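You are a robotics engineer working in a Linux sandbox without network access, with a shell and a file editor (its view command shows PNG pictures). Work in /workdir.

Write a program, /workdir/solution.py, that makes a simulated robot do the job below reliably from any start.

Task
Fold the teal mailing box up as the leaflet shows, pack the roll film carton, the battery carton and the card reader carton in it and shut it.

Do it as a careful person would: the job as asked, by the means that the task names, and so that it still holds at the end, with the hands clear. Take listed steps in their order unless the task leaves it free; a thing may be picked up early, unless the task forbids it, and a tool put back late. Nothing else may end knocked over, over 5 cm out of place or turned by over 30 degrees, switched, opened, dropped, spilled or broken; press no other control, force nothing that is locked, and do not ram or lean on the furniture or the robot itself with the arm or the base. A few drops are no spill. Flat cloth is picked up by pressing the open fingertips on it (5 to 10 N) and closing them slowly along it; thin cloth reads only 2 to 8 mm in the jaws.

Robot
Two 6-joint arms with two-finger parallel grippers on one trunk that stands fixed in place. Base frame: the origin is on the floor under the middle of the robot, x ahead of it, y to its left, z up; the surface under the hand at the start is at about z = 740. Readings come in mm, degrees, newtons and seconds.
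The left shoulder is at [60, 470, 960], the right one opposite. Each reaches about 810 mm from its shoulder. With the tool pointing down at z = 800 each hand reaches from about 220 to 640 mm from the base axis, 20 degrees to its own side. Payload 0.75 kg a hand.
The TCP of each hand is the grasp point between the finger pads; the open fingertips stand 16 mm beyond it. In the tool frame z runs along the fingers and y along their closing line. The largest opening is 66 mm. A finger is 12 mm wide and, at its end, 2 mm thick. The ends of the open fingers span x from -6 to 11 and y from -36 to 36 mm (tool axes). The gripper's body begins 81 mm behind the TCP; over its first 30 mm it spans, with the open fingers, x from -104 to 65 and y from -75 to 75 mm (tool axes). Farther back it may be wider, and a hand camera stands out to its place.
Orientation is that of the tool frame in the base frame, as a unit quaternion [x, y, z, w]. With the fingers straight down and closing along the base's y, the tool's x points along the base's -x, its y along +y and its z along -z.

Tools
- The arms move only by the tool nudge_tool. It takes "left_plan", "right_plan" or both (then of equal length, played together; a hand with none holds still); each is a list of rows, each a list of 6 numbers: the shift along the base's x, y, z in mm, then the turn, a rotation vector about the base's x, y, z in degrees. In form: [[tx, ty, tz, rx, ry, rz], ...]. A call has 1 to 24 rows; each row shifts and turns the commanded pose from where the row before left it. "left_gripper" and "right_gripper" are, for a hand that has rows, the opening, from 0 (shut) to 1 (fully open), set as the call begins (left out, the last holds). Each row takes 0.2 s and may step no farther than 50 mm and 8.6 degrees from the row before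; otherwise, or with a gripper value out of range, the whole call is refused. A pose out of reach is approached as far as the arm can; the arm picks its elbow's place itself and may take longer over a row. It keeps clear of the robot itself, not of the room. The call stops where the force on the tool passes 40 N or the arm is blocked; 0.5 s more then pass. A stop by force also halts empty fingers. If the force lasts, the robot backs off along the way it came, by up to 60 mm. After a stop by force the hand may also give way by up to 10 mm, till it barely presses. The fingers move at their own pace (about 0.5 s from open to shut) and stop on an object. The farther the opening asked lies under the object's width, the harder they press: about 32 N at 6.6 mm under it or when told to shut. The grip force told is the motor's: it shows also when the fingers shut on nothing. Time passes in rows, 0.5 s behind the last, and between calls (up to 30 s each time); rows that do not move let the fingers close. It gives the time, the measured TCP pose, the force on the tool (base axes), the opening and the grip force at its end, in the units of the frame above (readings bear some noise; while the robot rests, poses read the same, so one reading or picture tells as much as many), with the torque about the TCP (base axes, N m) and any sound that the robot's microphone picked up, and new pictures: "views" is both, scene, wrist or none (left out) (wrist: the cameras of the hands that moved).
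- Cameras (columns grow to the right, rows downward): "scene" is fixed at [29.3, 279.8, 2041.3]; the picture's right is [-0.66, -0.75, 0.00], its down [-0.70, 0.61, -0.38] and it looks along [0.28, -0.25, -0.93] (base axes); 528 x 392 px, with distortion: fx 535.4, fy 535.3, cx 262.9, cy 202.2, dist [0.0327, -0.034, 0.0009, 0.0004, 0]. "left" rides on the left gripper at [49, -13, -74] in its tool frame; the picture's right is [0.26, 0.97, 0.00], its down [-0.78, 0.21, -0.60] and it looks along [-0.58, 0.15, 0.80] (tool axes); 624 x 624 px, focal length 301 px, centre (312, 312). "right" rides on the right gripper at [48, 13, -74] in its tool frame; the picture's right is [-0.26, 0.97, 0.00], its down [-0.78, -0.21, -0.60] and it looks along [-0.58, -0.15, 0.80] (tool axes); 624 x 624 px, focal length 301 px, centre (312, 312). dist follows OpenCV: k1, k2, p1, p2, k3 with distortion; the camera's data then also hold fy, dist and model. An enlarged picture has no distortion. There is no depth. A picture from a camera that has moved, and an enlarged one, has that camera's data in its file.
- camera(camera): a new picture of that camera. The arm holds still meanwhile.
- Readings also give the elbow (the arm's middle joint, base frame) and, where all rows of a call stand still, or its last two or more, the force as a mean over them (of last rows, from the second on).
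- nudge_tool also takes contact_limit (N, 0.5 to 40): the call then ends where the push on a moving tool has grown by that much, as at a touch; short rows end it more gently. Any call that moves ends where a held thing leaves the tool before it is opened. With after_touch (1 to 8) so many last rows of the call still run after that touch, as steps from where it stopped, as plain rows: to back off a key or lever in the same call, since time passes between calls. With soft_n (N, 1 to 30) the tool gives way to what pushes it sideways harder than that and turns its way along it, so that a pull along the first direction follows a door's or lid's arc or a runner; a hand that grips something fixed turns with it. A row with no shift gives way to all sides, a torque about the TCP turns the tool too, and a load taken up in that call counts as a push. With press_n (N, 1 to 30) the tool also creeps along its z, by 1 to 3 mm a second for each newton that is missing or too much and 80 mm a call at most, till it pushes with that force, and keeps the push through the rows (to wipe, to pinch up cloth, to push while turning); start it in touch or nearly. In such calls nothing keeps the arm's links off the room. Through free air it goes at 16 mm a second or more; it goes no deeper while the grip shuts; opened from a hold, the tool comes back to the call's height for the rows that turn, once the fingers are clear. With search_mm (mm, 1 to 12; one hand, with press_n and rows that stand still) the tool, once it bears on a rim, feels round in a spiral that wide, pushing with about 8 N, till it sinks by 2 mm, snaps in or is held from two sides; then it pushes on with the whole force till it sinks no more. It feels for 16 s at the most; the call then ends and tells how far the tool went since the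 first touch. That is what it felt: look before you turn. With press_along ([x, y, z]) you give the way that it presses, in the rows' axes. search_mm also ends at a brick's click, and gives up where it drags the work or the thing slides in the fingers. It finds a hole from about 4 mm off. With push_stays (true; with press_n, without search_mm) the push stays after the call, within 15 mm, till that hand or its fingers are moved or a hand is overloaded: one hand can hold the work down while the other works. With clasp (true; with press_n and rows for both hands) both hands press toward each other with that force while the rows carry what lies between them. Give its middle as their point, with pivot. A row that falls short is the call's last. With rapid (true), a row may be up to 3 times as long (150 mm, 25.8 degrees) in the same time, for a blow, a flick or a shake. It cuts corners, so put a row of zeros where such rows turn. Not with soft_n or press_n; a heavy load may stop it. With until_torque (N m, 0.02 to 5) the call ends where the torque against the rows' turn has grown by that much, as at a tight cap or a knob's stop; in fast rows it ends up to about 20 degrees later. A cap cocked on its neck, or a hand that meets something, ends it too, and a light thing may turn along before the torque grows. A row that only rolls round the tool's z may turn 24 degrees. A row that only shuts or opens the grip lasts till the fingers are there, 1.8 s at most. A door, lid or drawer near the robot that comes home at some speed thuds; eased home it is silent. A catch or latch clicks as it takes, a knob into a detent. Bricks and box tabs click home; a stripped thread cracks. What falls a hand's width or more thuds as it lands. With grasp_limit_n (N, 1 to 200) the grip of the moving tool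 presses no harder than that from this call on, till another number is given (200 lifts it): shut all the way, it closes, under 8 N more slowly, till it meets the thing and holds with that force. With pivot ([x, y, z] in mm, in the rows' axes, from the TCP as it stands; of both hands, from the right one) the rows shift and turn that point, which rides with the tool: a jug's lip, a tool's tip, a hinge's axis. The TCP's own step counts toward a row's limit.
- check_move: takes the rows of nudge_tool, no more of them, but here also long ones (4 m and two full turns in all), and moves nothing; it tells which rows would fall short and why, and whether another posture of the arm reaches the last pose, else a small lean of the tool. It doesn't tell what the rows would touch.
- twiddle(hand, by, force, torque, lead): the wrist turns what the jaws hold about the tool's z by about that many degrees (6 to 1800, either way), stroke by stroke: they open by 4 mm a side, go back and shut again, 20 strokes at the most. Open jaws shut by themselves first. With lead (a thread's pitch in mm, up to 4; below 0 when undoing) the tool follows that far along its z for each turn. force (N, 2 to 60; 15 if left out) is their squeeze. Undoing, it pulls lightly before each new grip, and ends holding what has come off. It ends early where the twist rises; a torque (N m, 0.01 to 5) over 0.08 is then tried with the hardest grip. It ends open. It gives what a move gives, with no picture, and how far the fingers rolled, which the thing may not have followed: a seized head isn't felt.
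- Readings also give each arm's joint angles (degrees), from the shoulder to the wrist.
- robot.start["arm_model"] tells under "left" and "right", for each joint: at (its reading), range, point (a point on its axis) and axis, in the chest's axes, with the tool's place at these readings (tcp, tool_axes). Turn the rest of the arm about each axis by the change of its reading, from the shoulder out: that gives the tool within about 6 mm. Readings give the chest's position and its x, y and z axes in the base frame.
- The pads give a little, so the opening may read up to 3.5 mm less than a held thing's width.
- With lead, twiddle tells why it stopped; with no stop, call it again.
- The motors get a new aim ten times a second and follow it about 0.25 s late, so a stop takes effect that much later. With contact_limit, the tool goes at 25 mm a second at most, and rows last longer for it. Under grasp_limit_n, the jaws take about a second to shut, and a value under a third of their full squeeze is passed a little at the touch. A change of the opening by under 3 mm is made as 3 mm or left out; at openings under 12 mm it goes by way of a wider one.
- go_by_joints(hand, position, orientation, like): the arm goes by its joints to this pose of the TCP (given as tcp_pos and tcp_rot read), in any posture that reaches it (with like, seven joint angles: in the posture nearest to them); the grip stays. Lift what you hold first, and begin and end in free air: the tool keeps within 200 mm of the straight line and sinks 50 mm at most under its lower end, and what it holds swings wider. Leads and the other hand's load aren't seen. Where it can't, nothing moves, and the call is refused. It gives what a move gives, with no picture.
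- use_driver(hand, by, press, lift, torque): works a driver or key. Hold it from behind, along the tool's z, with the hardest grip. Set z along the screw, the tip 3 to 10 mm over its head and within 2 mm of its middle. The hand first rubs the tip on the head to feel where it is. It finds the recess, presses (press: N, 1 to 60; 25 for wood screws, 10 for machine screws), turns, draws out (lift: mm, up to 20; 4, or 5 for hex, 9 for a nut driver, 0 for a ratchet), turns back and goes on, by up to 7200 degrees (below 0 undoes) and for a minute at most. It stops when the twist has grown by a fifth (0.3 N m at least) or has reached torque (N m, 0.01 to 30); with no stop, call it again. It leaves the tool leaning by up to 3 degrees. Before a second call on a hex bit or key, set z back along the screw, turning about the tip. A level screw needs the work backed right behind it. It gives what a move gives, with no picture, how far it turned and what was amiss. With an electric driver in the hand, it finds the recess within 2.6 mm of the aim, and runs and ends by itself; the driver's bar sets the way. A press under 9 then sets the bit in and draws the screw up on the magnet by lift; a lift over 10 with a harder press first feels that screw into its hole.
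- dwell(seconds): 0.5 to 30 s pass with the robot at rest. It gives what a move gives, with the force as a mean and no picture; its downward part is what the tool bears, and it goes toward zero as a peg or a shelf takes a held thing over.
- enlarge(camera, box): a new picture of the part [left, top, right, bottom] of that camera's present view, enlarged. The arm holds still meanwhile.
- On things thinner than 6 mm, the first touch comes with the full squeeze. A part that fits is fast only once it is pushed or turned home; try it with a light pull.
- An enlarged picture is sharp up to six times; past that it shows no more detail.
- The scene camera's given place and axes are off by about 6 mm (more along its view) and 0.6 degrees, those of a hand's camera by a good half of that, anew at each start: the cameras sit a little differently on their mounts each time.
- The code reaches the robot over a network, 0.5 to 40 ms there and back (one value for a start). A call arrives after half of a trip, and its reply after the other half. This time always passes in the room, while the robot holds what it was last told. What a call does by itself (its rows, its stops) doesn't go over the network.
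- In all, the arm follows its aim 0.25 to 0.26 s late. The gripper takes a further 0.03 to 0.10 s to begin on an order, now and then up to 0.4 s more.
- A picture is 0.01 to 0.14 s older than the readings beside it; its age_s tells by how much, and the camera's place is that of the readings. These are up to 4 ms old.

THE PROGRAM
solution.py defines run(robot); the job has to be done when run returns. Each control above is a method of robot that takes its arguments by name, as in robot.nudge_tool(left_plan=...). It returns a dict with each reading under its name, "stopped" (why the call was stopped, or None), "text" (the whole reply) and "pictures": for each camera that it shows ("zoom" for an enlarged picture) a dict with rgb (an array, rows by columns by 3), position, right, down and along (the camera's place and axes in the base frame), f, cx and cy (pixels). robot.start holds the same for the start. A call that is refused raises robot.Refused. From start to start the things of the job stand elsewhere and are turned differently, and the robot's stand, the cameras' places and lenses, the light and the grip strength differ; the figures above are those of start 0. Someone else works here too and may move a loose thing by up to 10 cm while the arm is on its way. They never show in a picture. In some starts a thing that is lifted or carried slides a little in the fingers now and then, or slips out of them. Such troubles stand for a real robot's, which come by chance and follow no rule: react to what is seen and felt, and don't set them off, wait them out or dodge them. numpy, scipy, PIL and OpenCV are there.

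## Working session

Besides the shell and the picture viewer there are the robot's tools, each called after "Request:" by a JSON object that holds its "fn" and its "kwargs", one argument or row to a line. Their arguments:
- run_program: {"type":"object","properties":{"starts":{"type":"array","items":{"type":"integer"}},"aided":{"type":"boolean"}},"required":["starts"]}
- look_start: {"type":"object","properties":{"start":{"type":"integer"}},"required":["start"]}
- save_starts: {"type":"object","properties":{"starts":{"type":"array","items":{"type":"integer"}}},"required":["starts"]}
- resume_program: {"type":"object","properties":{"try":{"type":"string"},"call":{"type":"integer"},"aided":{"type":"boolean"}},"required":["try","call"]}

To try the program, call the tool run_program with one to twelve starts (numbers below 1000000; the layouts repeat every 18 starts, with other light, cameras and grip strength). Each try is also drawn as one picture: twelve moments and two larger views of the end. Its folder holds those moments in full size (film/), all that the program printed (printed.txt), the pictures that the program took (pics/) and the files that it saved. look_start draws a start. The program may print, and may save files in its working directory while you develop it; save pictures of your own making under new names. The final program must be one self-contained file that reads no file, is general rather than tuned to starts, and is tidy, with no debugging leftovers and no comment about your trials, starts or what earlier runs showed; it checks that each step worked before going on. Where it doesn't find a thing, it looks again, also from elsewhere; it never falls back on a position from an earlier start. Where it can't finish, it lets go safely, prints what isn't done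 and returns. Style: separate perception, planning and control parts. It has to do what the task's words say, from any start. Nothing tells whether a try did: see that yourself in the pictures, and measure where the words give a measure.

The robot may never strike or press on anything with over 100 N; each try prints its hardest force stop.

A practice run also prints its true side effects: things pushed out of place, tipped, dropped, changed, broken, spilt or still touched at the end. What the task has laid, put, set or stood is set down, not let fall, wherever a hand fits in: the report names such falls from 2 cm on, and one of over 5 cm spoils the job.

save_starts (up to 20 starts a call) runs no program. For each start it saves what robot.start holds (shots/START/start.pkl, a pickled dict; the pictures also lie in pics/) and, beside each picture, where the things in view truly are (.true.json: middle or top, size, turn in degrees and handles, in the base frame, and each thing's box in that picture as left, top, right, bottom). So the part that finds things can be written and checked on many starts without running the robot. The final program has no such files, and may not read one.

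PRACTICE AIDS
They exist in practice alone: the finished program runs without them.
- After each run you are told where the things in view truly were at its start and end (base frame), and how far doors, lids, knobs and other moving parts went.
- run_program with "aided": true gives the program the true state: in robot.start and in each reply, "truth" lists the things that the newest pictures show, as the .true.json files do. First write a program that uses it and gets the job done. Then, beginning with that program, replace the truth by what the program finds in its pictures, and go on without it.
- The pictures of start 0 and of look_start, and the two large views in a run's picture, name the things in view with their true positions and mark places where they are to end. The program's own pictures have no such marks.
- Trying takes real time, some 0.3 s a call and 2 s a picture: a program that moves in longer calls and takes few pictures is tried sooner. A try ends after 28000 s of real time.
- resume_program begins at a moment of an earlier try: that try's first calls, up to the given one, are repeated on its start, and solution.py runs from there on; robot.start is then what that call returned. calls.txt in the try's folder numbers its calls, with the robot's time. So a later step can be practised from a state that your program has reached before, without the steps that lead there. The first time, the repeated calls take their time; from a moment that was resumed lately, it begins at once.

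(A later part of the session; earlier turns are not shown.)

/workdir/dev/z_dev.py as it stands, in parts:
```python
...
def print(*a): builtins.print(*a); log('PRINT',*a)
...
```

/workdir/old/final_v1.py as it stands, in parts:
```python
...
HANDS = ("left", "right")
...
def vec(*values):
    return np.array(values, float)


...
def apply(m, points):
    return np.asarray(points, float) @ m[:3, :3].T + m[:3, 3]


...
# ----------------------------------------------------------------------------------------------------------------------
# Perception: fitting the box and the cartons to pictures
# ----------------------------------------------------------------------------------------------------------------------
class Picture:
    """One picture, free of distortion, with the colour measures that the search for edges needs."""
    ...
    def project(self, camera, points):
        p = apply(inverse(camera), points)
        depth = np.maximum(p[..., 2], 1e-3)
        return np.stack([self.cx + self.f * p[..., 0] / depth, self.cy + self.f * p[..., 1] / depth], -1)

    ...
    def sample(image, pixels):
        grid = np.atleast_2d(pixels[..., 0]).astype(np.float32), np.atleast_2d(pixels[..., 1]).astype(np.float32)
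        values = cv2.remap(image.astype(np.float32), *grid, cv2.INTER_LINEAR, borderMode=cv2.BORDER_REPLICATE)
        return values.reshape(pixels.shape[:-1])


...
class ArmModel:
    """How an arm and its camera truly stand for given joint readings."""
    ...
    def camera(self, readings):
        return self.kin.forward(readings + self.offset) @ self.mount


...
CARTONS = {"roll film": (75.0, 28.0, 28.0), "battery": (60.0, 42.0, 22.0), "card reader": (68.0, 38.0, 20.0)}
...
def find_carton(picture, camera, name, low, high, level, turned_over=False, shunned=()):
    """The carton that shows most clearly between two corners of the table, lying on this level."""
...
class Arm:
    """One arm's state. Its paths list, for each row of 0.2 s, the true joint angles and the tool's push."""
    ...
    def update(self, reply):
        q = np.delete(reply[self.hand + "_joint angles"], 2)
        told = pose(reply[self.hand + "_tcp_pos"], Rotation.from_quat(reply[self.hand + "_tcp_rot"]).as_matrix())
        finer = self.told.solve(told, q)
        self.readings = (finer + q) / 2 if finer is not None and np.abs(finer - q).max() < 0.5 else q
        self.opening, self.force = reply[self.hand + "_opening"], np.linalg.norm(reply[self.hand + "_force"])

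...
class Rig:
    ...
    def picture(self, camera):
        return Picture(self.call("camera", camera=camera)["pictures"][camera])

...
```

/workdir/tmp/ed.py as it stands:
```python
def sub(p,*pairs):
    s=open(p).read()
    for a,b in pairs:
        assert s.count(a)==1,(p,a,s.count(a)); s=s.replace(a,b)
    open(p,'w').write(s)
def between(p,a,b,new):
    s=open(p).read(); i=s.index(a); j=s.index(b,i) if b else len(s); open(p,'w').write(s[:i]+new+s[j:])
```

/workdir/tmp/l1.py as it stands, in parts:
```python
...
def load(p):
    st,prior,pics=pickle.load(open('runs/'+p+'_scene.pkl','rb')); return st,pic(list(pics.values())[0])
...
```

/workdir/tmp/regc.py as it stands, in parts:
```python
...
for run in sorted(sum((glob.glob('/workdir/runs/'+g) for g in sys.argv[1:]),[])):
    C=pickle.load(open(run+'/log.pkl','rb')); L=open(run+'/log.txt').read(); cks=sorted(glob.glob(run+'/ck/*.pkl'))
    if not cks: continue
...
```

View /workdir/tmp/t.png

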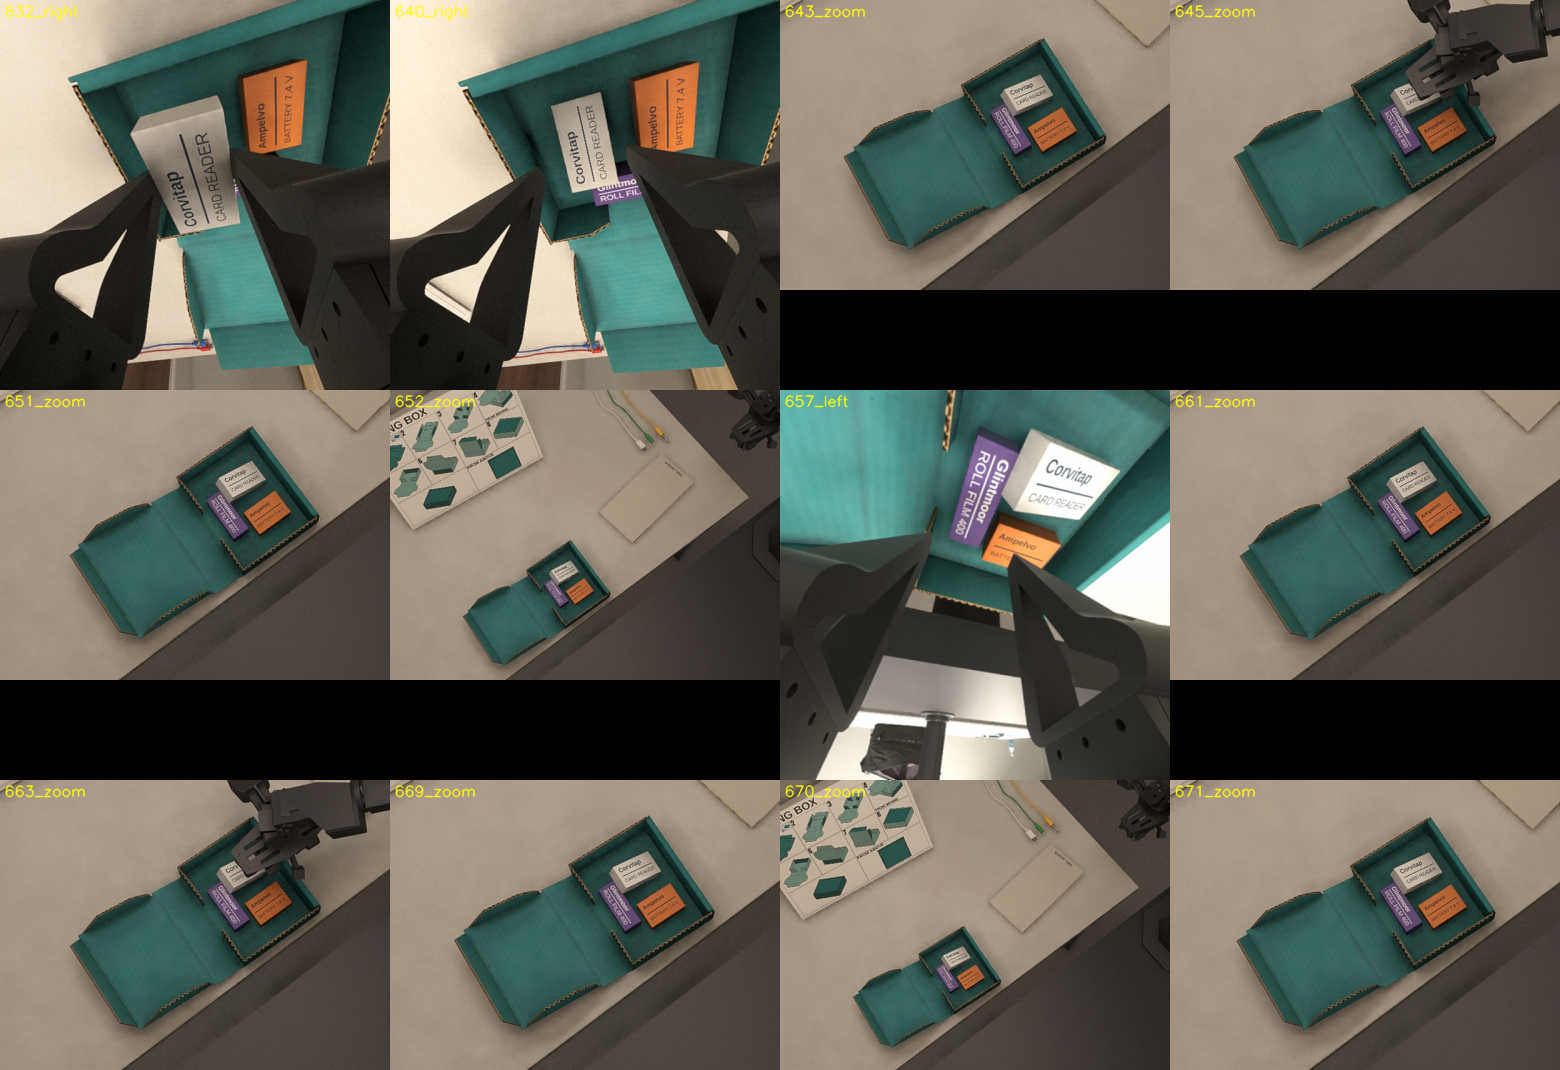

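```bash
cd /workdir; ls runs | sed 's/_start.*//' | sort | uniq -c | tail -28 | tr '\n' ' '; echo; for r in runs/*; do if [ -f $r/log.txt ] && grep -q ' carton ' $r/log.txt; then echo -n "$(basename $r):$(grep -c '#[0-9]* carton' $r/log.txt) "; fi; done; echo; cat runs/074_start38/pics/564_right.json; cat runs/074_start38/pics/561_zoom.json; ls tmp/*.py | tr '\n' ' '; nproc
```

```text
      1 047       1 048       1 049       6 050       6 051       6 052       6 053       8 054       8 055       1 056       8 057       1 058       1 059       1 060       1 061       3 062       1 063       1 064       1 065       1 066       1 067       1 068       1 069      10 070       1 071       1 072       1 073      12 074 
050_start10:0 050_start12:0 050_start15:0 050_start4:0 050_start7:0 052_start5:12 053_start7:9 054_start11:11 054_start14:15 054_start2:14 054_start8:13 055_start13:12 055_start14:12 055_start2:12 057_start18:12 057_start19:18 057_start21:12 057_start22:14 057_start28:12 057_start30:12 057_start34:13 057_start35:12 070_start20:12 070_start23:12 070_start24:12 070_start25:12 070_start26:12 070_start27:15 070_start29:12 070_start31:21 070_start32:12 070_start33:12 073_start31:24 
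{"position": [598.9, -181.9, 924.5], "right": [0.9156, -0.4017, -0.0188], "down": [-0.3154, -0.7464, 0.586], "along": [-0.2494, -0.5306, -0.8102], "f": 301.3, "cx": 312.0, "cy": 312.0, "age_s": 0.137}{"position": [63.3, 97.6, 1721.7], "right": [-0.2381, -0.9712, 0.0], "down": [-0.8966, 0.2198, -0.3845], "along": [0.3734, -0.0915, -0.9231], "f": 732.0, "cx": 121.8, "cy": 199.9, "age_s": 0.113}tmp/a1.py tmp/a2.py tmp/a3.py tmp/a4.py tmp/a5.py tmp/a6.py tmp/a7.py tmp/a8.py tmp/aa.py tmp/aa2.py tmp/aa3.py tmp/aa4.py tmp/all.py tmp/c1.py tmp/c2.py tmp/c3.py tmp/c4.py tmp/c5.py tmp/c6.py tmp/e1.py tmp/e2.py tmp/e3.py tmp/e4.py tmp/e5.py tmp/e6.py tmp/e7.py tmp/e8.py tmp/ed.py tmp/ends.py tmp/f1.py tmp/fk0.py tmp/g1.py tmp/g2.py tmp/k.py tmp/k2.py tmp/l1.py tmp/l10.py tmp/l11.py tmp/l12.py tmp/l13.py tmp/l14.py tmp/l2.py tmp/l3.py tmp/l4.py tmp/l5.py tmp/l6.py tmp/l7.py tmp/l8.py tmp/l9.py tmp/lay.py tmp/levs.py tmp/locks.py tmp/p1.py tmp/p2.py tmp/pl.py tmp/r1.py tmp/rect.py tmp/reg.py tmp/regc.py tmp/rp.py tmp/t1.py tmp/tips.py tmp/x54.py tmp/xdrop.py tmp/xlev.py tmp/xlock.py tmp/xstop.py tmp/xtip.py 2
```

```bash
cd /workdir && grep -h '#[0-9]* carton\|in hand' runs/070_start{20,23,31}/log.txt | cut -c1-150 | head -60
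```

```text
  #401 carton roll film [ 414.6 -203.2  746.5] 83.8 28.0 c0.51 | T ([409.0, -200.0, 762.0], -96.0, 0)
  #404 carton roll film [ 412.9 -202.4  746.5] 83.9 28.0 c0.53 | T ([409.0, -200.0, 762.0], -96.0, 0)
  #406 carton roll film [ 412.7 -201.9  746.5] 83.8 28.0 c0.54 | T ([409.0, -200.0, 762.0], -96.0, 0)
  in hand [0.8 0.  0. ] 3
  #422 carton roll film [343.1  74.9 741.5] 176.3 28.0 c0.49 | T ([337.0, 77.0, 757.0], -4.0, 0)
  #425 carton battery [ 497.7 -221.3  746.5] 74.9 42.0 c0.73 | T ([492.0, -218.0, 759.0], -105.0, 0)
  #428 carton battery [ 496.9 -222.8  746.5] 74.7 42.0 c0.64 | T ([492.0, -218.0, 759.0], -105.0, 0)
  #430 carton battery [ 496.5 -222.5  746.5] 74.3 42.0 c0.59 | T ([492.0, -218.0, 759.0], -105.0, 0)
  in hand [0.3 0.  0. ] 1
  #446 carton battery [305.1  24.5 741.5] 84.9 42.0 c0.69 | T ([301.0, 26.0, 754.0], -95.0, 0)
  #449 carton card reader [ 581.8 -231.2  746.5] 82.5 38.0 c0.78 | T ([577.0, -228.0, 758.0], -97.0, 0)
  #452 carton card reader [ 580.  -233.   746.5] 82.9 38.0 c0.64 | T ([577.0, -228.0, 758.0], -97.0, 0)
  #454 carton card reader [ 579.8 -232.6  746.5] 82.5 38.0 c0.51 | T ([577.0, -228.0, 758.0], -97.0, 0)
  in hand [1.4 0.  0. ] 1
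  #469 carton card reader [367.7  19.9 741.5] 85.7 38.0 c0.89 | T ([363.0, 22.0, 753.0], 86.0, 0)
  #426 carton roll film [ 541.6 -247.4  747.5] 81.6 28.0 c0.54 | T ([535.0, -252.0, 762.0], 82.0, 0)
  #429 carton roll film [ 542.4 -246.2  747.5] 81.9 28.0 c0.57 | T ([535.0, -252.0, 762.0], 82.0, 0)
  #431 carton roll film [ 541.9 -246.1  747.5] 81.9 28.0 c0.52 | T ([535.0, -252.0, 762.0], 82.0, 0)
  in hand [-0.8  0.   0. ] 1
  #447 carton roll film [343.1  73.3 742.5] -3.6 28.0 c0.50 | T ([339.0, 68.0, 757.0], 176.0, 0)
  #450 carton battery [ 458.9 -226.3  747.5] 73.2 42.0 c0.72 | T ([453.0, -231.0, 759.0], 73.0, 0)
  #453 carton battery [ 459.8 -225.1  747.5] 72.9 42.0 c0.61 | T ([453.0, -231.0, 759.0], 73.0, 0)
  #455 carton battery [ 459.5 -225.3  747.5] 72.9 42.0 c0.62 | T ([453.0, -231.0, 759.0], 73.0, 0)
  in hand [-1.8  0.   0. ] 5
  #468 carton battery [305.3  24.7 742.5] 85.1 42.0 c0.73 | T ([302.0, 21.0, 754.0], 85.0, 0)
  #471 carton card reader [ 374.2 -213.1  747.5] 81.0 38.0 c0.81 | T ([369.0, -217.0, 758.0], 81.0, 0)
  #474 carton card reader [ 375.4 -212.8  747.5] 80.9 38.0 c0.78 | T ([369.0, -217.0, 758.0], 81.0, 0)
  #476 carton card reader [ 375.2 -212.8  747.5] 81.0 38.0 c0.78 | T ([369.0, -217.0, 758.0], 81.0, 0)
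  in hand [-0.5  0.   0. ] 0
  #493 carton card reader [367.9  21.1 742.5] 86.0 38.0 c0.89 | T ([364.0, 16.0, 753.0], -95.0, 0)
  #464 carton roll film [ 506.8 -155.1  747.2] 93.2 28.0 c0.39 | T ([502.0, -159.0, 762.0], 93.0, 0)
  #466 carton roll film [ 514.5 -150.2  747.2] 94.0 28.0 c0.47 | T ([502.0, -159.0, 762.0], 93.0, 0)
  #469 carton roll film [ 508.4 -153.3  747.2] 93.4 28.0 c0.51 | T ([502.0, -159.0, 762.0], 93.0, 0)
  #471 carton roll film [ 508.4 -154.1  747.2] 93.4 28.0 c0.47 | T ([502.0, -159.0, 762.0], 93.0, 0)
  #480 carton roll film [ 506.8 -155.2  747.2] 93.6 28.0 c0.39 | T ([502.0, -159.0, 762.0], 93.0, 0)
  #482 carton roll film [ 515.2 -150.6  747.2] 93.8 28.0 c0.47 | T ([502.0, -159.0, 762.0], 93.0, 0)
  #485 carton roll film [ 508.4 -153.6  747.2] 93.4 28.0 c0.51 | T ([502.0, -159.0, 762.0], 93.0, 0)
  #487 carton roll film [ 508.5 -154.   747.2] 93.4 28.0 c0.50 | T ([502.0, -159.0, 762.0], 93.0, 0)
  #508 carton roll film [ 510.8 -155.   747.2] 93.4 28.0 c0.38 | T ([506.0, -159.0, 762.0], 93.0, 0)
  #510 carton roll film [ 518.5 -150.3  747.2] 94.0 28.0 c0.46 | T ([506.0, -159.0, 762.0], 93.0, 0)
  #513 carton roll film [ 512.5 -153.7  747.2] 93.2 28.0 c0.51 | T ([506.0, -159.0, 762.0], 93.0, 0)
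  #515 carton roll film [ 512.2 -153.9  747.2] 93.2 28.0 c0.49 | T ([506.0, -159.0, 762.0], 93.0, 0)
  in hand [-1.6  0.   0. ] 1
  #528 carton roll film [338.3  72.7 742.2] -2.9 28.0 c0.48 | T ([337.0, 68.0, 757.0], 177.0, 0)
  #531 carton battery [ 422.8 -150.9  747.2] 85.0 42.0 c0.54 | T ([418.0, -155.0, 759.0], 84.0, 0)
  #534 carton battery [ 424.3 -148.   747.2] 84.6 42.0 c0.62 | T ([418.0, -155.0, 759.0], 84.0, 0)
  #536 carton battery [ 424.3 -148.2  747.2] 84.6 42.0 c0.60 | T ([418.0, -155.0, 759.0], 84.0, 0)
  in hand [0.3 0.  0. ] 0
  #549 carton battery [303.   23.7 742.2] 87.1 42.0 c0.58 | T ([300.0, 19.0, 754.0], 87.0, 0)
  #552 carton card reader [ 337.4 -154.1  747.2] 92.7 38.0 c0.60 | T ([333.0, -158.0, 758.0], 92.0, 0)
  #555 carton card reader [ 338.8 -154.4  747.2] 92.4 38.0 c0.78 | T ([333.0, -158.0, 758.0], 92.0, 0)
  #557 carton card reader [ 339.  -154.5  747.2] 92.2 38.0 c0.68 | T ([333.0, -158.0, 758.0], 92.0, 0)
  in hand [-0.8  0.   0. ] 1
  #574 carton card reader [364.6  19.3 742.2] 86.4 38.0 c0.89 | T ([361.0, 14.0, 753.0], -94.0, 0)
```

```bash
cd /workdir && python3 - <<'E'
import glob,os,cv2,numpy as np
I=[]
for k in (36,37,39,40,41,42,43,44):
    F=sorted(glob.glob(f'runs/074_start{k}/pics/*.png'))
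    W=[f for f in F if 'right' in f.split('/')[-1]]
    for f in W[-2:]:
        m=cv2.resize(cv2.imread(f)[:460,82:542],(310,310),interpolation=cv2.INTER_AREA); cv2.putText(m,f'{k} '+os.path.basename(f)[:-4],(4,16),0,0.5,(0,0,255),1,cv2.LINE_AA); I.append(m)
cv2.imwrite('tmp/t.png',np.vstack([np.hstack(I[i:i+4]) for i in range(0,16,4)]))
E
```

```text
(no output)
```

View /workdir/tmp/t.png

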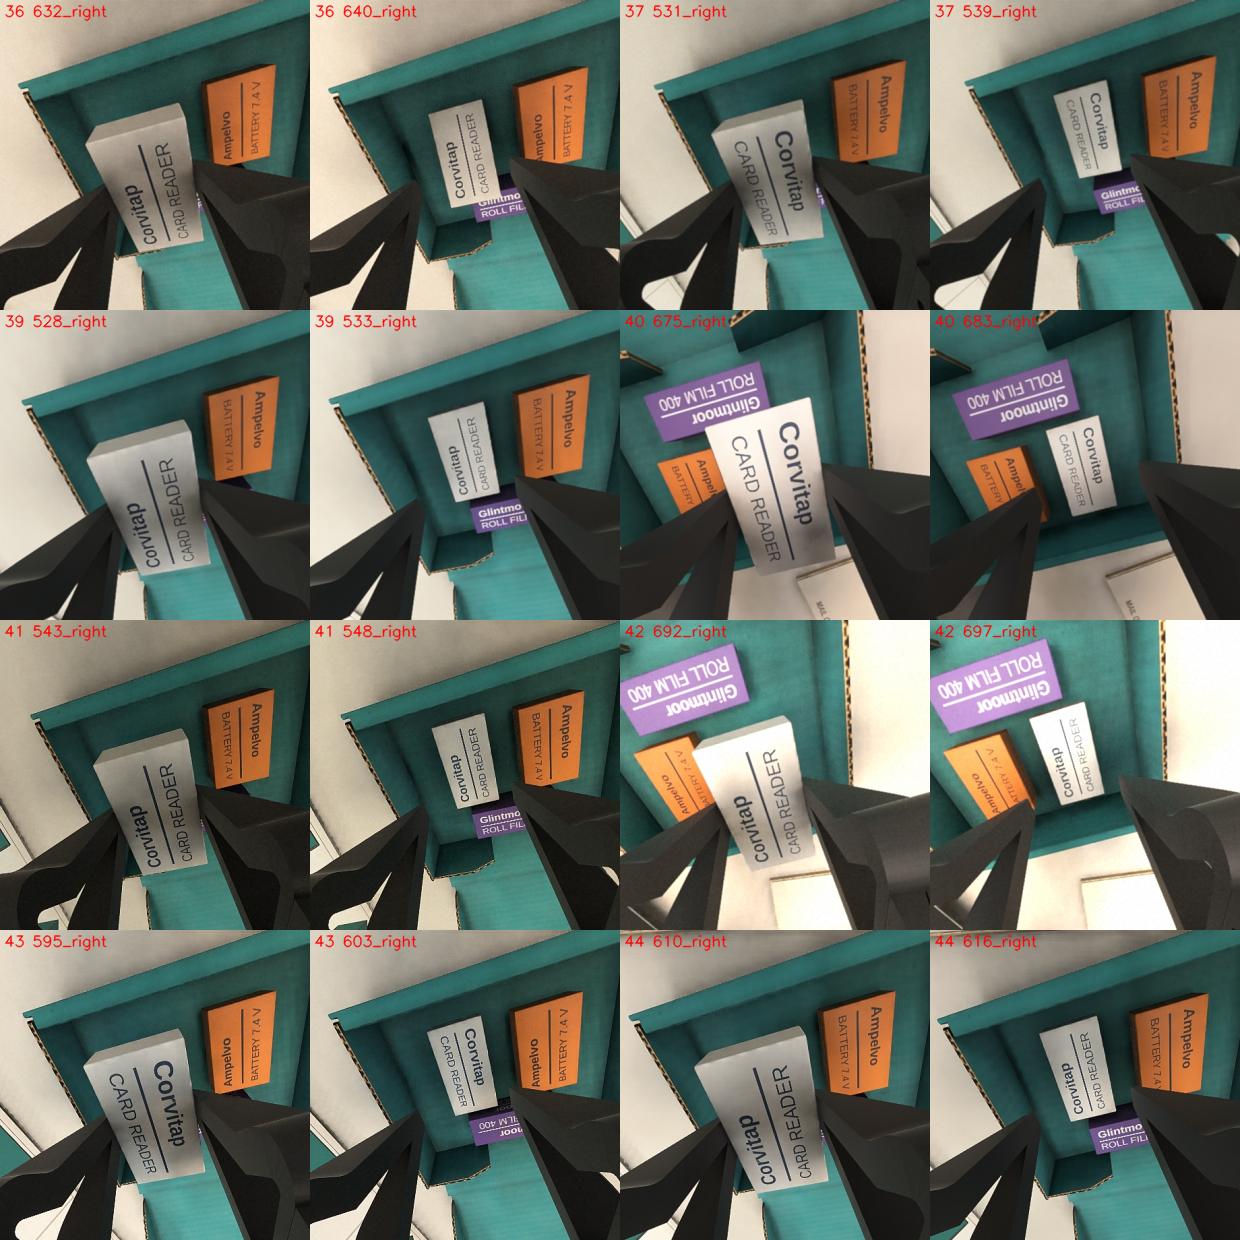

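```bash
cd /workdir && python3 - <<'E'
import glob,re
for n in ('roll film','battery','card reader'):
    out=[]
    for f in sorted(glob.glob('runs/0[5-7]*/log.txt')):
        last=None
        for l in open(f):
            m=re.match(r'  #\d+ carton (roll film|battery|card reader)',l)
            if m: last=m[1]
            if l.startswith('  in hand') and last==n: out.append(f[5:8]+'/'+f.split('start')[1][:-8]+':'+l.split('[')[1].split()[0]+'/'+l.split()[-1])
    print(n,' '.join(out))
E
grep -A22 'carton card reader' runs/057_start18/log.txt | sed -n 3,26p | cut -c1-120
```

```text
roll film 053/7:-0.6/0 054/11:-3.2/3 054/14:0.2/0 054/2:-1.1/1 054/8:-1.8/3 055/13:-1.1/1 055/14:0./4 055/2:0.5/1 057/18:0.4/1 057/19:0.5/6 057/21:1.3/0 057/22:0.2/1 057/28:0.4/1 057/30:0.2/1 057/34:-3.1/1 057/35:0.6/0 070/20:0.8/3 070/23:-0.8/1 070/24:-0.4/2 070/25:0.8/4 070/26:0.9/1 070/27:1.5/4 070/29:1.8/1 070/31:-1.6/1 070/32:0.9/0 070/33:-1.4/0 073/31:-1.2/1
battery 053/7:-2./0 054/11:-0.9/0 054/14:-2.1/1 054/2:-0.6/1 054/2:-0.3/1 054/8:-1.1/0 055/13:-1.7/0 055/14:-0./3 055/2:-1.4/0 057/18:-1.2/0 057/19:0.8/0 057/21:-0.5/0 057/22:-0.2/0 057/28:-0.1/0 057/30:-1.1/1 057/34:-0.6/1 057/35:-0.2/0 070/20:0.3/1 070/23:-1.8/5 070/24:-1./0 070/25:-1.1/1 070/26:-1.6/1 070/27:0.9/1 070/29:-1.7/0 070/31:0.3/0 070/32:-1.3/1 070/33:0.8/0 073/31:-3.2/180
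card reader 053/7:0./1 054/11:0.5/0 055/13:2.2/1 055/14:0./0 055/2:2.4/1 057/18:-0.4/0 057/19:0./0 057/21:0.4/0 057/22:0./0 057/28:-1.1/0 057/30:-0.2/1 057/34:0./1 057/35:1.1/1 070/20:1.4/1 070/23:-0.5/0 070/24:0./1 070/25:0./3 070/26:0.7/1 070/27:0.4/1 070/29:1.1/1 070/31:-0.8/1 070/32:0.4/0 070/33:0.4/0
  #493 carton card reader [ 393.1 -204.9  747.6] 11.3 38.0 c0.72 | T ([394.0, -206.0, 758.0], 11.0, 0)
  #494  R[64 -244 56] e[-2 1 1] F[3 2 4] o62.1 T 333 41 0 front=90 inner=96 earFL=90 sideL=89 earFR=90 sideR=89 top=84
  #495 carton card reader [ 392.9 -205.   747.6] 11.4 38.0 c0.72 | T ([394.0, -206.0, 758.0], 11.0, 0)
  #496 pick R[64 -244 52] e[-1 2 1] F[2 1 4] o62.1 T 333 41 0 front=90 inner=96 earFL=90 sideL=89 earFR=90 sideR=89 top=
  #497 pick R[64 -244 13] e[-1 2 1] F[3 2 4] o62.1 T 333 41 0 front=90 inner=96 earFL=90 sideL=89 earFR=90 sideR=89 top=
  #498 pick R[65 -244 8] e[-1 2 10] F[-14 -10 22] o62.4 T 333 41 0 front=90 inner=96 earFL=90 sideL=89 earFR=90 sideR=89
  #499 pick R[62 -246 9] e[-3 -0 -2] F[-2 -2 -6] o62.1 T 333 41 0 front=90 inner=96 earFL=90 sideL=89 earFR=90 sideR=89 
  #500 pick R[64 -245 12] e[-1 1 1] F[-0 -1 -1] o37.2 T 333 41 0 front=90 inner=96 earFL=90 sideL=89 earFR=90 sideR=89 t
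  #501 pick R[63 -246 36] e[-2 -0 -0] F[1 2 -7] o37.2 T 333 41 0 front=90 inner=96 earFL=90 sideL=89 earFR=90 sideR=89 t
  #502 put R[30 -18 84] e[-1 -0 -0] F[2 3 4] o37.2 T 333 41 0 back=19 front=90 inner=96 earBL=91 earFL=90 sideL=89 earBR
  in hand [-0.4  0.   0. ] 0
  #504 put R[29 -19 12] e[-2 -1 0] F[-1 -3 3] o37.2 T 333 41 0 back=19 front=90 inner=96 earBL=91 earFL=90 sideL=89 earB
  #505 settle R[34 -16 16] e[3 2 5] F[-2 -3 -5] o37.2 T 333 41 0 back=19 front=90 inner=96 earBL=91 earFL=90 sideL=89 ea
  #506 settle R[28 -18 10] e[-3 -1 -1] F[-6 -12 3] o37.2 T 333 41 0 back=19 front=90 inner=96 earBL=91 earFL=90 sideL=89
  #507 settle R[32 -17 12] e[1 1 0] F[2 3 -5] o37.2 T 333 41 0 back=19 front=90 inner=96 earBL=91 earFL=90 sideL=89 earB
  #508 put R[32 -18 6] e[1 0 -1] F[7 12 10] o37.2 T 333 41 0 back=19 front=90 inner=96 earBL=91 earFL=90 sideL=89 earBR=
  #509 put R[31 -19 3] e[0 -1 -3] F[-9 -13 5] o47.1 T 333 40 0 back=19 front=90 inner=96 earBL=91 earFL=90 sideL=89 earB
  #510 put R[28 -19 85] e[-3 -1 -0] F[-2 -4 -6] o47.1 T 333 40 0 back=19 front=90 inner=96 earBL=91 earFL=90 sideL=89 ea
  #511 carton card reader [362.3  25.9 742.6] 90.1 38.0 c0.89 | T ([364.0, 25.0, 753.0], -90.0, 0)
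  #513 fit 0.84 as 0.01 box [330.7  41. ] 0.2 front=88 top=92 inner=89 back=19 flap=52 sideL=86 wingL=90 earFL=90 earBL=
== #513 t=1163 real=1721 shutting the lid 1
  worth 9.5
  #516 press R[-5 -68 57] e[-5 0 -0] F[-1 -5 20] o0.0 T 333 40 0 back=19 front=90 inner=96 earBL=91 earFL=90 sideL=89 ea
  #518 lift+fold L[1 -1 129] e[1 1 -2] F[-4 8 2] o0.0 T 333 40 0 front=90 inner=96 earFL=91 wingL=91 sideL=89 lid=45 fla
```

```bash
cd /workdir && python3 - <<'E'
import glob,re,numpy as np
plan={"roll film": (0, 39.5), "battery": (-31, -15), "card reader": (31, -15)}
for n in plan:
  print(n)
  for f in sorted(glob.glob('runs/057*/log.txt')+glob.glob('runs/070*/log.txt')):
    L=open(f).read().split('\n'); last=None
    for i,l in enumerate(L):
        m=re.match(r'  #\d+ carton (roll film|battery|card reader)',l)
        if m: last=m[1]
        if l.startswith('  in hand') and last==n:
            es=[re.search(r'e\[(.*?)\]',L[i-1])[1]]; j=i+1
            while ' carton ' not in L[j]:
                m=re.search(r'e\[(.*?)\]',L[j])
                if m: es.append(m[1]); T=L[j].split(' T ')[1].split()[:3]
                j+=1
            m=re.search(r'T \(\[(.*?)\], (.*?),',L[j])
            try:
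                c=np.array(eval(m[1]))[:2]-np.array(T[:2],float); a=np.radians(float(T[2].split('/')[0])); c=c@[[np.cos(a),-np.sin(a)],[np.sin(a),np.cos(a)]]
                print(' ',f[5:8],f.split('start')[1][:-8],(c-plan[n]).round(0),' | '.join(es[:-2]))
            except Exception as e: print('?',f)
E
```

```text
roll film
  057 18 [-2. -4.] -2 -3 -3 | -1 2 2 | -0 -4 -4 | -0 1 -1 | -0 -0 -1
  057 19 [-1. -4.] -0 -2 -2 | -0 -0 0 | -0 -0 1
  057 21 [ 1. -2.] -4 -4 -4 | -5 -2 -5 | 6 5 5 | -2 0 -3 | 1 2 1 | 1 -0 -0
  057 22 [ 2. -3.] -2 -3 -3 | -1 -1 0 | 2 1 4 | -1 -2 0 | 2 2 5 | 1 -1 1
  057 28 [ 0. -4.] -1 -1 -5 | 1 2 1 | 0 -1 -2 | 0 -2 -1
  057 30 [ 0. -3.] -2 -4 -5 | -0 -0 -2 | -1 -1 -1
  057 34 [ 2. -2.] -2 -1 -3 | -1 -0 1 | -1 -0 3
  057 35 [ 2. -4.] 0 -2 -2 | -1 -1 -2 | 3 4 5 | -2 -1 -2 | 1 -0 1 | 1 -1 -1
  070 20 [ 2. -1.] 1 -2 1 | -1 -2 -1 | 2 2 6 | -2 -3 -1 | 2 1 4 | 2 1 1
  070 23 [ 2. -4.] -3 -2 -2 | -1 -3 -0 | 1 2 2 | -2 -0 2 | 2 -0 2 | 3 -2 1
  070 24 [-0. -4.] -4 -2 1 | -2 -0 2 | 1 1 4 | -0 -1 2
  070 25 [-1. -3.] -2 -2 -1 | -1 -1 0 | -1 -2 -1
  070 26 [ 4. -3.] -3 -2 -4 | -2 -1 -0 | 2 0 1 | -2 -2 -2 | 1 3 3 | 3 0 -0
  070 27 [-1. -2.] -2 -1 -1 | 0 1 4 | -1 -1 0
  070 29 [ 1. -2.] 1 1 4 | 1 -0 -1 | 1 1 -0
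  070 31 [ 1. -2.] -2 -3 -6 | 0 0 -2 | 1 0 -0
  070 32 [ 0. -4.] -1 -2 2 | 1 -0 1 | -0 -1 -1
  070 33 [ 0. -2.] -1 -2 -1 | -1 -0 -0 | -0 -1 -1
battery
  057 18 [ 0. -3.] -1 0 -0 | -2 2 1 | 2 -2 -2 | -2 0 -1 | 1 -0 0 | 0 -2 -1
  057 19 [-1. -2.] -1 1 -1 | -1 -1 -2 | -1 -1 -0
  057 21 [ 0. -3.] -3 -2 -3 | -2 1 -0 | -2 -1 -2 | 1 1 3 | -1 -3 0 | -1 -3 -1
  057 22 [ 0. -3.] -1 -2 1 | -1 -1 1 | -2 -2 1
  057 28 [0. 0.] 2 1 0 | 1 1 0 | -1 -0 -1 | -1 -0 -0
  057 30 [ 2. -3.] -2 -4 -3 | -1 -1 1 | -1 -1 0
  057 34 [-1. -1.] -1 -2 -3 | 0 -1 1 | 0 -1 -0
  057 35 [ 1. -1.] 0 1 0 | -1 0 -0 | -1 0 -0
  070 20 [ 1. -0.] -1 -2 1 | -2 -2 -1 | 2 1 2 | -1 -3 0 | 0 1 4 | -0 -1 1
  070 23 [ 0. -1.] -1 -3 -3 | 1 -1 0 | 1 -0 3
  070 24 [-1. -2.] -4 -2 -0 | -2 0 2 | -1 -0 2 | -1 -1 -1
  070 25 [-0. -3.] -3 -2 -1 | -0 -1 -0 | -1 -3 -1
  070 26 [ 1. -3.] -3 -3 -5 | -2 -1 -1 | 2 -0 -0 | -2 -4 -3 | -0 0 1 | -1 -3 -0
  070 27 [ 0. -2.] -1 -4 1 | 1 0 4 | -0 -2 -0
  070 29 [ 4. -2.] 2 -0 1 | 2 1 1 | -2 -0 -1 | 1 1 -0 | 1 -1 -0
  070 31 [-1.  1.] -1 -1 -2 | -1 0 -1 | -1 0 -0
  070 32 [ 1. -1.] 2 0 2 | 2 -0 1 | -2 -2 -1 | 1 -0 -0 | 0 -1 -0
  070 33 [1. 1.] 0 0 -1 | -0 0 -1 | -1 -0 -1
card reader
  057 18 [0. 0.] -1 -0 -0 | -2 -1 0 | 3 2 5 | -3 -1 -1 | 1 1 0 | 1 0 -1
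  057 19 [-1. -2.] -1 0 0 | -0 1 1 | -1 -0 -0
  057 21 [-2.  2.] -3 1 -7 | -3 1 -1 | 3 1 3 | -2 -6 -3 | -1 3 4 | -2 2 -0
  057 22 [ 0. -0.] 0 -1 -2 | -0 -0 2 | -0 -1 1
  057 28 [-1. -4.] 1 2 0 | 1 3 2 | 1 -2 -4 | 1 3 0 | -1 -3 -4 | -1 -3 -0
  057 30 [ 3. -3.] -3 -2 -4 | -2 1 -1 | 4 -1 1 | -4 0 -1 | 1 1 2 | 1 -3 -1
  057 34 [-2.  0.] -3 -3 -4 | -1 -0 -0 | -1 -0 -1
  057 35 [ 3. -2.] 1 1 2 | 1 1 1 | 0 0 -0
  070 20 [1. 0.] 1 -1 2 | 0 -3 -0 | 1 -1 1 | -0 -1 -0
  070 23 [ 0. -0.] -1 -0 0 | -1 -1 -0 | 3 -2 -0 | -2 1 1 | -1 -2 0 | 0 -2 0
  070 24 [-4.  1.] -5 -3 -1 | -4 1 3 | 3 0 5 | 2 -2 3 | -3 5 7 | -4 3 7
  070 25 [-2.  0.] -2 1 -0 | -2 2 3 | 0 -4 -2 | 2 2 3 | -2 1 1 | -2 1 3
  070 26 [ 1. -2.] 0 -1 0 | -1 -0 -1 | -1 -1 -1
  070 27 [-3. -1.] 0 0 3 | 2 1 5 | -3 -3 -2 | 2 3 5 | -1 0 2 | -3 -1 -0
  070 29 [ 3. -1.] 2 1 1 | 2 -1 -1 | -2 1 -2 | 1 -1 -3 | 1 -1 -1
  070 31 [-3. -0.] -0 1 -0 | -1 2 -1 | 0 -3 -4 | 1 2 -2 | -1 0 -2 | -1 -0 0
  070 32 [-1. -2.] 0 -2 3 | 2 -2 1 | -0 3 5 | -2 -5 -4 | -1 -0 -0 | -1 -0 -1
  070 33 [0. 2.] 1 0 -1 | -1 -3 -3 | -0 2 -1 | -1 -3 -5 | 1 3 3 | -1 1 -1
```

```bash
cd /workdir && cat > tmp/fr.py <<'E'
import pickle,glob,numpy as np,sys
np.set_printoptions(precision=2,suppress=True,linewidth=200)
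for d in sorted(glob.glob('runs/070*')+glob.glob('runs/057*')):
    C=pickle.load(open(d+'/log.pkl','rb'))
    for h in('left','right'):
        R=[];H=[];S=[]
        for i,(name,kw,r,st) in enumerate(C):
            if name=='nudge_tool' and h+'_plan' in kw and not r['stopped'] and r[h+'_tcp_pos'][2]>830:
                q=np.delete(r[h+'_joint angles'],2); sent,wanted,heading,_=st[h]
                if np.abs(q-wanted).max()<3: R.append(q-wanted);H.append(heading);S.append(i<30)
        R=np.array(R);H=np.array(H);S=np.array(S)
        def fit(m):
            return np.array([np.linalg.lstsq(np.c_[H[m,j],np.ones(m.sum())],R[m,j],rcond=None)[0] for j in range(6)])
        a=fit(np.ones(len(R),bool)); b=fit(S)
        res=R-a[:,0]*H-a[:,1]
        print(d[5:].replace('_start',' '),h[0],len(R),'over',a[:3,0],'survey',b[:3,0],'bias',a[1:3,1],'sd',R.std(0)[:3],res.std(0)[:3])
E
python3 tmp/fr.py
```

```text
057 18 l 85 over [-0.02 -0.13 -0.06] survey [ 0.04 -0.09  0.03] bias [0.01 0.13] sd [0.27 0.36 0.37] [0.27 0.34 0.36]
057 18 r 123 over [ 0.06 -0.08 -0.2 ] survey [ 0.01 -0.11 -0.42] bias [-0.28  0.07] sd [0.29 0.46 0.53] [0.29 0.45 0.49]
057 19 l 80 over [-0.04  0.15 -0.07] survey [-0.05  0.14 -0.11] bias [-0.19  0.09] sd [0.2  0.25 0.23] [0.2  0.23 0.22]
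057 19 r 118 over [-0.02  0.01 -0.1 ] survey [0.02 0.1  0.23] bias [-0.14 -0.05] sd [0.16 0.24 0.32] [0.16 0.24 0.3 ]
057 21 l 59 over [ 0.02  0.01 -0.02] survey [-0.05  0.1   0.09] bias [-0.03  0.1 ] sd [0.37 0.29 0.32] [0.37 0.29 0.32]
057 21 r 80 over [-0.06  0.03 -0.19] survey [-0.06  0.09  0.13] bias [-0.35  0.38] sd [0.26 0.32 0.56] [0.25 0.32 0.52]
057 22 l 57 over [-0.11 -0.11  0.06] survey [-0.06  0.01 -0.03] bias [ 0.26 -0.11] sd [0.25 0.26 0.24] [0.24 0.25 0.23]
057 22 r 87 over [-0.05 -0.19 -0.25] survey [-0.06 -0.14 -0.12] bias [-0.21  0.32] sd [0.16 0.29 0.44] [0.15 0.23 0.37]
057 28 l 63 over [-0.   -0.07 -0.03] survey [-0.11  0.01 -0.07] bias [-0.05  0.17] sd [0.22 0.2  0.21] [0.22 0.19 0.2 ]
057 28 r 87 over [-0.06  0.07 -0.07] survey [-0.04  0.06  0.02] bias [-0.08 -0.08] sd [0.18 0.29 0.41] [0.17 0.28 0.41]
057 30 l 70 over [-0.   -0.25 -0.15] survey [-0.11  0.    0.04] bias [-0.01  0.01] sd [0.34 0.38 0.44] [0.34 0.32 0.41]
057 30 r 87 over [ 0.01 -0.04 -0.12] survey [-0.03  0.14  0.18] bias [-0.2   0.25] sd [0.22 0.33 0.6 ] [0.22 0.33 0.59]
057 34 l 67 over [-0.06 -0.12  0.04] survey [-0.11 -0.06 -0.09] bias [ 0.27 -0.04] sd [0.24 0.3  0.22] [0.24 0.28 0.22]
057 34 r 93 over [-0.03  0.02 -0.16] survey [-0.09 -0.13 -0.11] bias [-0.3   0.28] sd [0.21 0.37 0.41] [0.2  0.37 0.38]
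057 35 l 68 over [ 0.04  0.03 -0.07] survey [-0.07 -0.05 -0.12] bias [-0.05  0.22] sd [0.22 0.2  0.21] [0.22 0.2  0.2 ]
057 35 r 103 over [-0.01 -0.05 -0.09] survey [-0.03  0.08  0.29] bias [-0.07  0.04] sd [0.18 0.28 0.4 ] [0.18 0.27 0.39]
070 20 l 65 over [-0.08 -0.09 -0.09] survey [-0.11  0.1  -0.01] bias [-0.01 -0.07] sd [0.26 0.24 0.27] [0.25 0.23 0.26]
070 20 r 77 over [-0.08  0.01 -0.05] survey [-0.12  0.13  0.17] bias [-0.2   0.02] sd [0.21 0.23 0.33] [0.19 0.23 0.33]
070 23 l 74 over [-0.02  0.   -0.06] survey [-0.1   0.04 -0.06] bias [-0.18 -0.05] sd [0.2  0.2  0.28] [0.2  0.2  0.27]
070 23 r 72 over [-0.02 -0.08 -0.18] survey [ 0.   -0.18 -0.34] bias [-0.17  0.1 ] sd [0.19 0.24 0.45] [0.19 0.23 0.42]
070 24 l 67 over [ 0.07 -0.08 -0.13] survey [0.02 0.05 0.02] bias [-0.22  0.05] sd [0.34 0.27 0.37] [0.34 0.26 0.35]
070 24 r 77 over [-0.01 -0.1  -0.17] survey [-0.02 -0.13 -0.19] bias [-0.43  0.31] sd [0.19 0.38 0.49] [0.19 0.37 0.46]
070 25 l 72 over [-0.05 -0.04  0.03] survey [-0.07  0.08 -0.04] bias [ 0.09 -0.2 ] sd [0.25 0.19 0.27] [0.24 0.19 0.26]
070 25 r 91 over [-0.02 -0.03 -0.07] survey [-0.03  0.19  0.43] bias [-0.24 -0.17] sd [0.17 0.26 0.42] [0.17 0.26 0.42]
070 26 l 83 over [-0.06 -0.16 -0.08] survey [-0.12 -0.08 -0.06] bias [-0.1  -0.01] sd [0.22 0.24 0.29] [0.22 0.21 0.29]
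070 26 r 104 over [-0.04 -0.16 -0.08] survey [-0.02  0.04  0.42] bias [-0.1   0.22] sd [0.2  0.27 0.42] [0.2  0.22 0.41]
070 27 l 72 over [-0.01 -0.03  0.03] survey [-0.05  0.15 -0.07] bias [ 0.18 -0.5 ] sd [0.27 0.24 0.31] [0.27 0.24 0.31]
070 27 r 92 over [-0.17 -0.2  -0.07] survey [-0.04 -0.07  0.09] bias [ 0.02 -0.38] sd [0.3  0.28 0.4 ] [0.25 0.21 0.4 ]
070 29 l 73 over [ 0.03  0.01 -0.03] survey [-0.04  0.01 -0.08] bias [-0.1  -0.01] sd [0.29 0.19 0.25] [0.29 0.19 0.25]
070 29 r 88 over [-0.08 -0.13 -0.06] survey [ 0.   -0.09  0.19] bias [ 0.08 -0.1 ] sd [0.18 0.23 0.37] [0.16 0.19 0.36]
070 31 l 104 over [-0.1   0.02 -0.12] survey [-0.11  0.05 -0.06] bias [-0.03  0.05] sd [0.24 0.22 0.29] [0.22 0.22 0.27]
070 31 r 101 over [-0.04  0.1  -0.1 ] survey [-0.07 -0.05 -0.1 ] bias [-0.19  0.15] sd [0.23 0.28 0.29] [0.23 0.26 0.27]
070 32 l 98 over [-0.06 -0.13 -0.06] survey [-0.05  0.02 -0.03] bias [-0.06  0.18] sd [0.34 0.31 0.36] [0.34 0.29 0.35]
070 32 r 135 over [-0.1  -0.08 -0.06] survey [-0.16  0.18  0.27] bias [-0.   -0.08] sd [0.31 0.33 0.48] [0.29 0.32 0.48]
070 33 l 87 over [0.   0.01 0.03] survey [-0.03 -0.02 -0.06] bias [-0.16  0.08] sd [0.22 0.21 0.24] [0.22 0.21 0.24]
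070 33 r 107 over [-0.04 -0.15 -0.16] survey [ 0.01 -0.1  -0.04] bias [-0.01  0.01] sd [0.21 0.27 0.33] [0.2  0.23 0.29]
```

```bash
cd /workdir && cat > tmp/cds.py <<'E'
# carton data set: pictures with the calibrated camera and truth
import pickle,glob,re,json,os
exec(open('/workdir/old/final_v1.py').read())
D=[]
for d in sorted(glob.glob('runs/070*')+glob.glob('runs/057*')+glob.glob('runs/055*')+glob.glob('runs/054*')):
    L=[l for l in open(d+'/log.txt')]
    calls=[(int(m[1]),m[2]) for l in L if (m:=re.match(r'  #(\d+) carton (roll film|battery|card reader|None)',l))]
    if not calls: continue
    C=pickle.load(open(d+'/log.pkl','rb')); cam=pickle.load(open(sorted(glob.glob(d+'/ck/*.pkl'))[-1],'rb'))['cam']
    first=min(c for c,_ in calls); last=max(c for c,_ in calls); want=dict(calls); T={}
    for i,(name,kw,r,st) in enumerate(C):
        for t in r.get('truth',[]):
            if t['name'].endswith(' carton'): T[t['name'][:-7]]=(*t['centre'],t['yaw'],t.get('tilt',0))
        if first<=i+1<=last+3 and name in('camera','enlarge'):
            (k,p),=r['pictures'].items()
            if k in HANDS:
                a=Arm(k); a.update(r); c=ArmModel(k,st[k][3]).camera(a.readings)
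            else: c=cam
            D.append(dict(run=d[5:].replace('_start','/'),call=i+1,kind=k,pic=p,cam=c,T=dict(T),want=want.get(i+1)))
    print(d,len(D))
pickle.dump(D,open('tmp/cds.pkl','wb'))
E
python3 tmp/cds.py | tail -2; ls -la tmp/cds.pkl
```

```text
Traceback (most recent call last):
  File "/workdir/tmp/cds.py", line 17, in <module>
    a=Arm(k); a.update(r); c=ArmModel(k,st[k][3]).camera(a.readings)
              ~~~~~~~~^^^
  File "<string>", line 1700, in update
KeyError: 'right_joint angles'
ls: cannot access 'tmp/cds.pkl': No such file or directory
```

```bash
cd /workdir && python3 - <<'E'
exec(open('tmp/ed.py').read())
sub('tmp/cds.py',("        for t in r.get('truth',[]):","        if 'left_tcp_pos' in r or 'right_tcp_pos' in r: RR.update(r)\n        for t in r.get('truth',[]):"),("a.update(r)","a.update(RR)"),("T={}\n","T={}; RR={}\n"))
E
python3 tmp/cds.py | tail -2; ls -la tmp/cds.pkl
```

```text
runs/070_start32 492
runs/070_start33 510
-rw-r--r-- 1 agent agent 210740257 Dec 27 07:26 tmp/cds.pkl
```

```bash
cd /workdir && cat > tmp/cst.py <<'E'
import pickle,sys,collections
exec(open('/workdir/old/final_v1.py').read())
np.set_printoptions(precision=2,suppress=True,linewidth=200)
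D=pickle.load(open('tmp/cds.pkl','rb'))
def pic(e,gain=1):
    p=dict(e['pic']); p['rgb']=np.clip(cv2.imdecode(p['rgb'],1)*float(gain),0,255).astype(np.uint8); return Picture(p)
def face(picture,camera,c):
    g=np.array(list(product(np.linspace(-.42,.42,30),np.linspace(-.38,.38,16),[1])))*c.size
    px=picture.project(camera,apply(c.place,g))
    return np.stack([picture.sample(np.log(picture.rgb[...,k].astype(np.float32)+15),px) for k in range(3)])
S=collections.defaultdict(list)
for e in D[::2]:
    n=e['want']
    if n not in CARTONS or n not in e['T']: continue
    p=pic(e); x,y,z,yaw,_=e['T'][n]; lev=z-CARTONS[n][2]/2-0.7
    c=find_carton(p,e['cam'],n,vec(x-15,y-15),vec(x+15,y+15),lev)
    r,g,b=face(p,e['cam'],c); gr=(r+g+b)/3
    S[n,e['kind']=='zoom',lev>745].append([c.clearness,np.median(b-g),np.median(r-g),np.percentile(b-g,30),np.percentile(r-g,30),np.median(np.ptp([r,g,b],axis=0)),np.percentile(np.ptp([r,g,b],axis=0),80),np.percentile(gr,70)-np.percentile(gr,8),np.exp(np.percentile(gr,70))-15,np.linalg.norm(c.place[:2,3]-(x,y))])
print('contrast med(b-g) med(r-g) p30(b-g) p30(r-g) medptp p80ptp print grey dist')
for k in sorted(S):
    a=np.array(S[k]); print(k,len(a)); print('  ',a.min(0)); print('  ',a.max(0))
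E
time python3 tmp/cst.py
```

```text
contrast med(b-g) med(r-g) p30(b-g) p30(r-g) medptp p80ptp print grey dist
('battery', False, False) 15
   [  0.33  -0.64   0.35  -0.66   0.27   0.78   0.92   0.36 120.84   0.75]
   [  0.76  -0.44   0.55  -0.48   0.51   1.16   1.23   0.67 175.6    5.7 ]
('battery', False, True) 24
   [ 0.46 -0.67  0.4  -0.7   0.35  0.86  1.02  0.24 96.09  1.24]
   [  0.77  -0.46   0.57  -0.52   0.55   1.24   1.3    0.81 162.23   9.18]
('battery', True, False) 1
   [  0.65  -0.45   0.43  -0.47   0.41   0.88   0.93   0.3  156.08   5.76]
   [  0.65  -0.45   0.43  -0.47   0.41   0.88   0.93   0.3  156.08   5.76]
('battery', True, True) 14
   [ 0.54 -0.81  0.46 -0.84  0.44  1.    1.07  0.28 92.06  1.56]
   [  0.73  -0.54   0.58  -0.58   0.57   1.38   1.43   0.58 150.     8.02]
('card reader', False, False) 13
   [  0.89  -0.1   -0.04  -0.11  -0.04   0.01   0.04   0.4  159.07   1.63]
   [  0.89   0.02   0.08   0.02   0.06   0.17   0.19   0.92 239.7    6.43]
('card reader', False, True) 23
   [  0.39  -0.1   -0.04  -0.11  -0.05   0.02   0.04   0.43 191.26   1.57]
   [  0.78   0.02   0.1    0.02   0.09   0.18   0.2    1.04 249.17   8.78]
('card reader', True, True) 22
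   [  0.6   -0.1   -0.02  -0.1   -0.02   0.     0.02   0.3  181.58   1.48]
   [  0.85   0.     0.08   0.     0.07   0.17   0.19   0.82 254.52   7.55]
('roll film', False, False) 14
   [ 0.47  0.27  0.09  0.08  0.03  0.27  0.34  0.26 82.2   0.63]
   [  0.53   0.42   0.27   0.25   0.17   0.42   0.47   0.49 156.05   6.73]
('roll film', False, True) 31
   [ 0.36 -0.04  0.1  -0.09  0.03  0.19  0.28  0.3  53.12  1.25]
   [  0.6    0.46   0.29   0.23   0.19   0.46   0.5    0.67 177.86  15.2 ]
('roll film', True, True) 19
   [  0.39   0.17   0.12   0.14   0.11   0.17   0.31   0.31 115.36   1.16]
   [  0.61   0.35   0.22   0.25   0.18   0.35   0.46   0.46 187.93   7.24]
real	0m19.376s
user	0m18.940s
sys	0m0.620s
```

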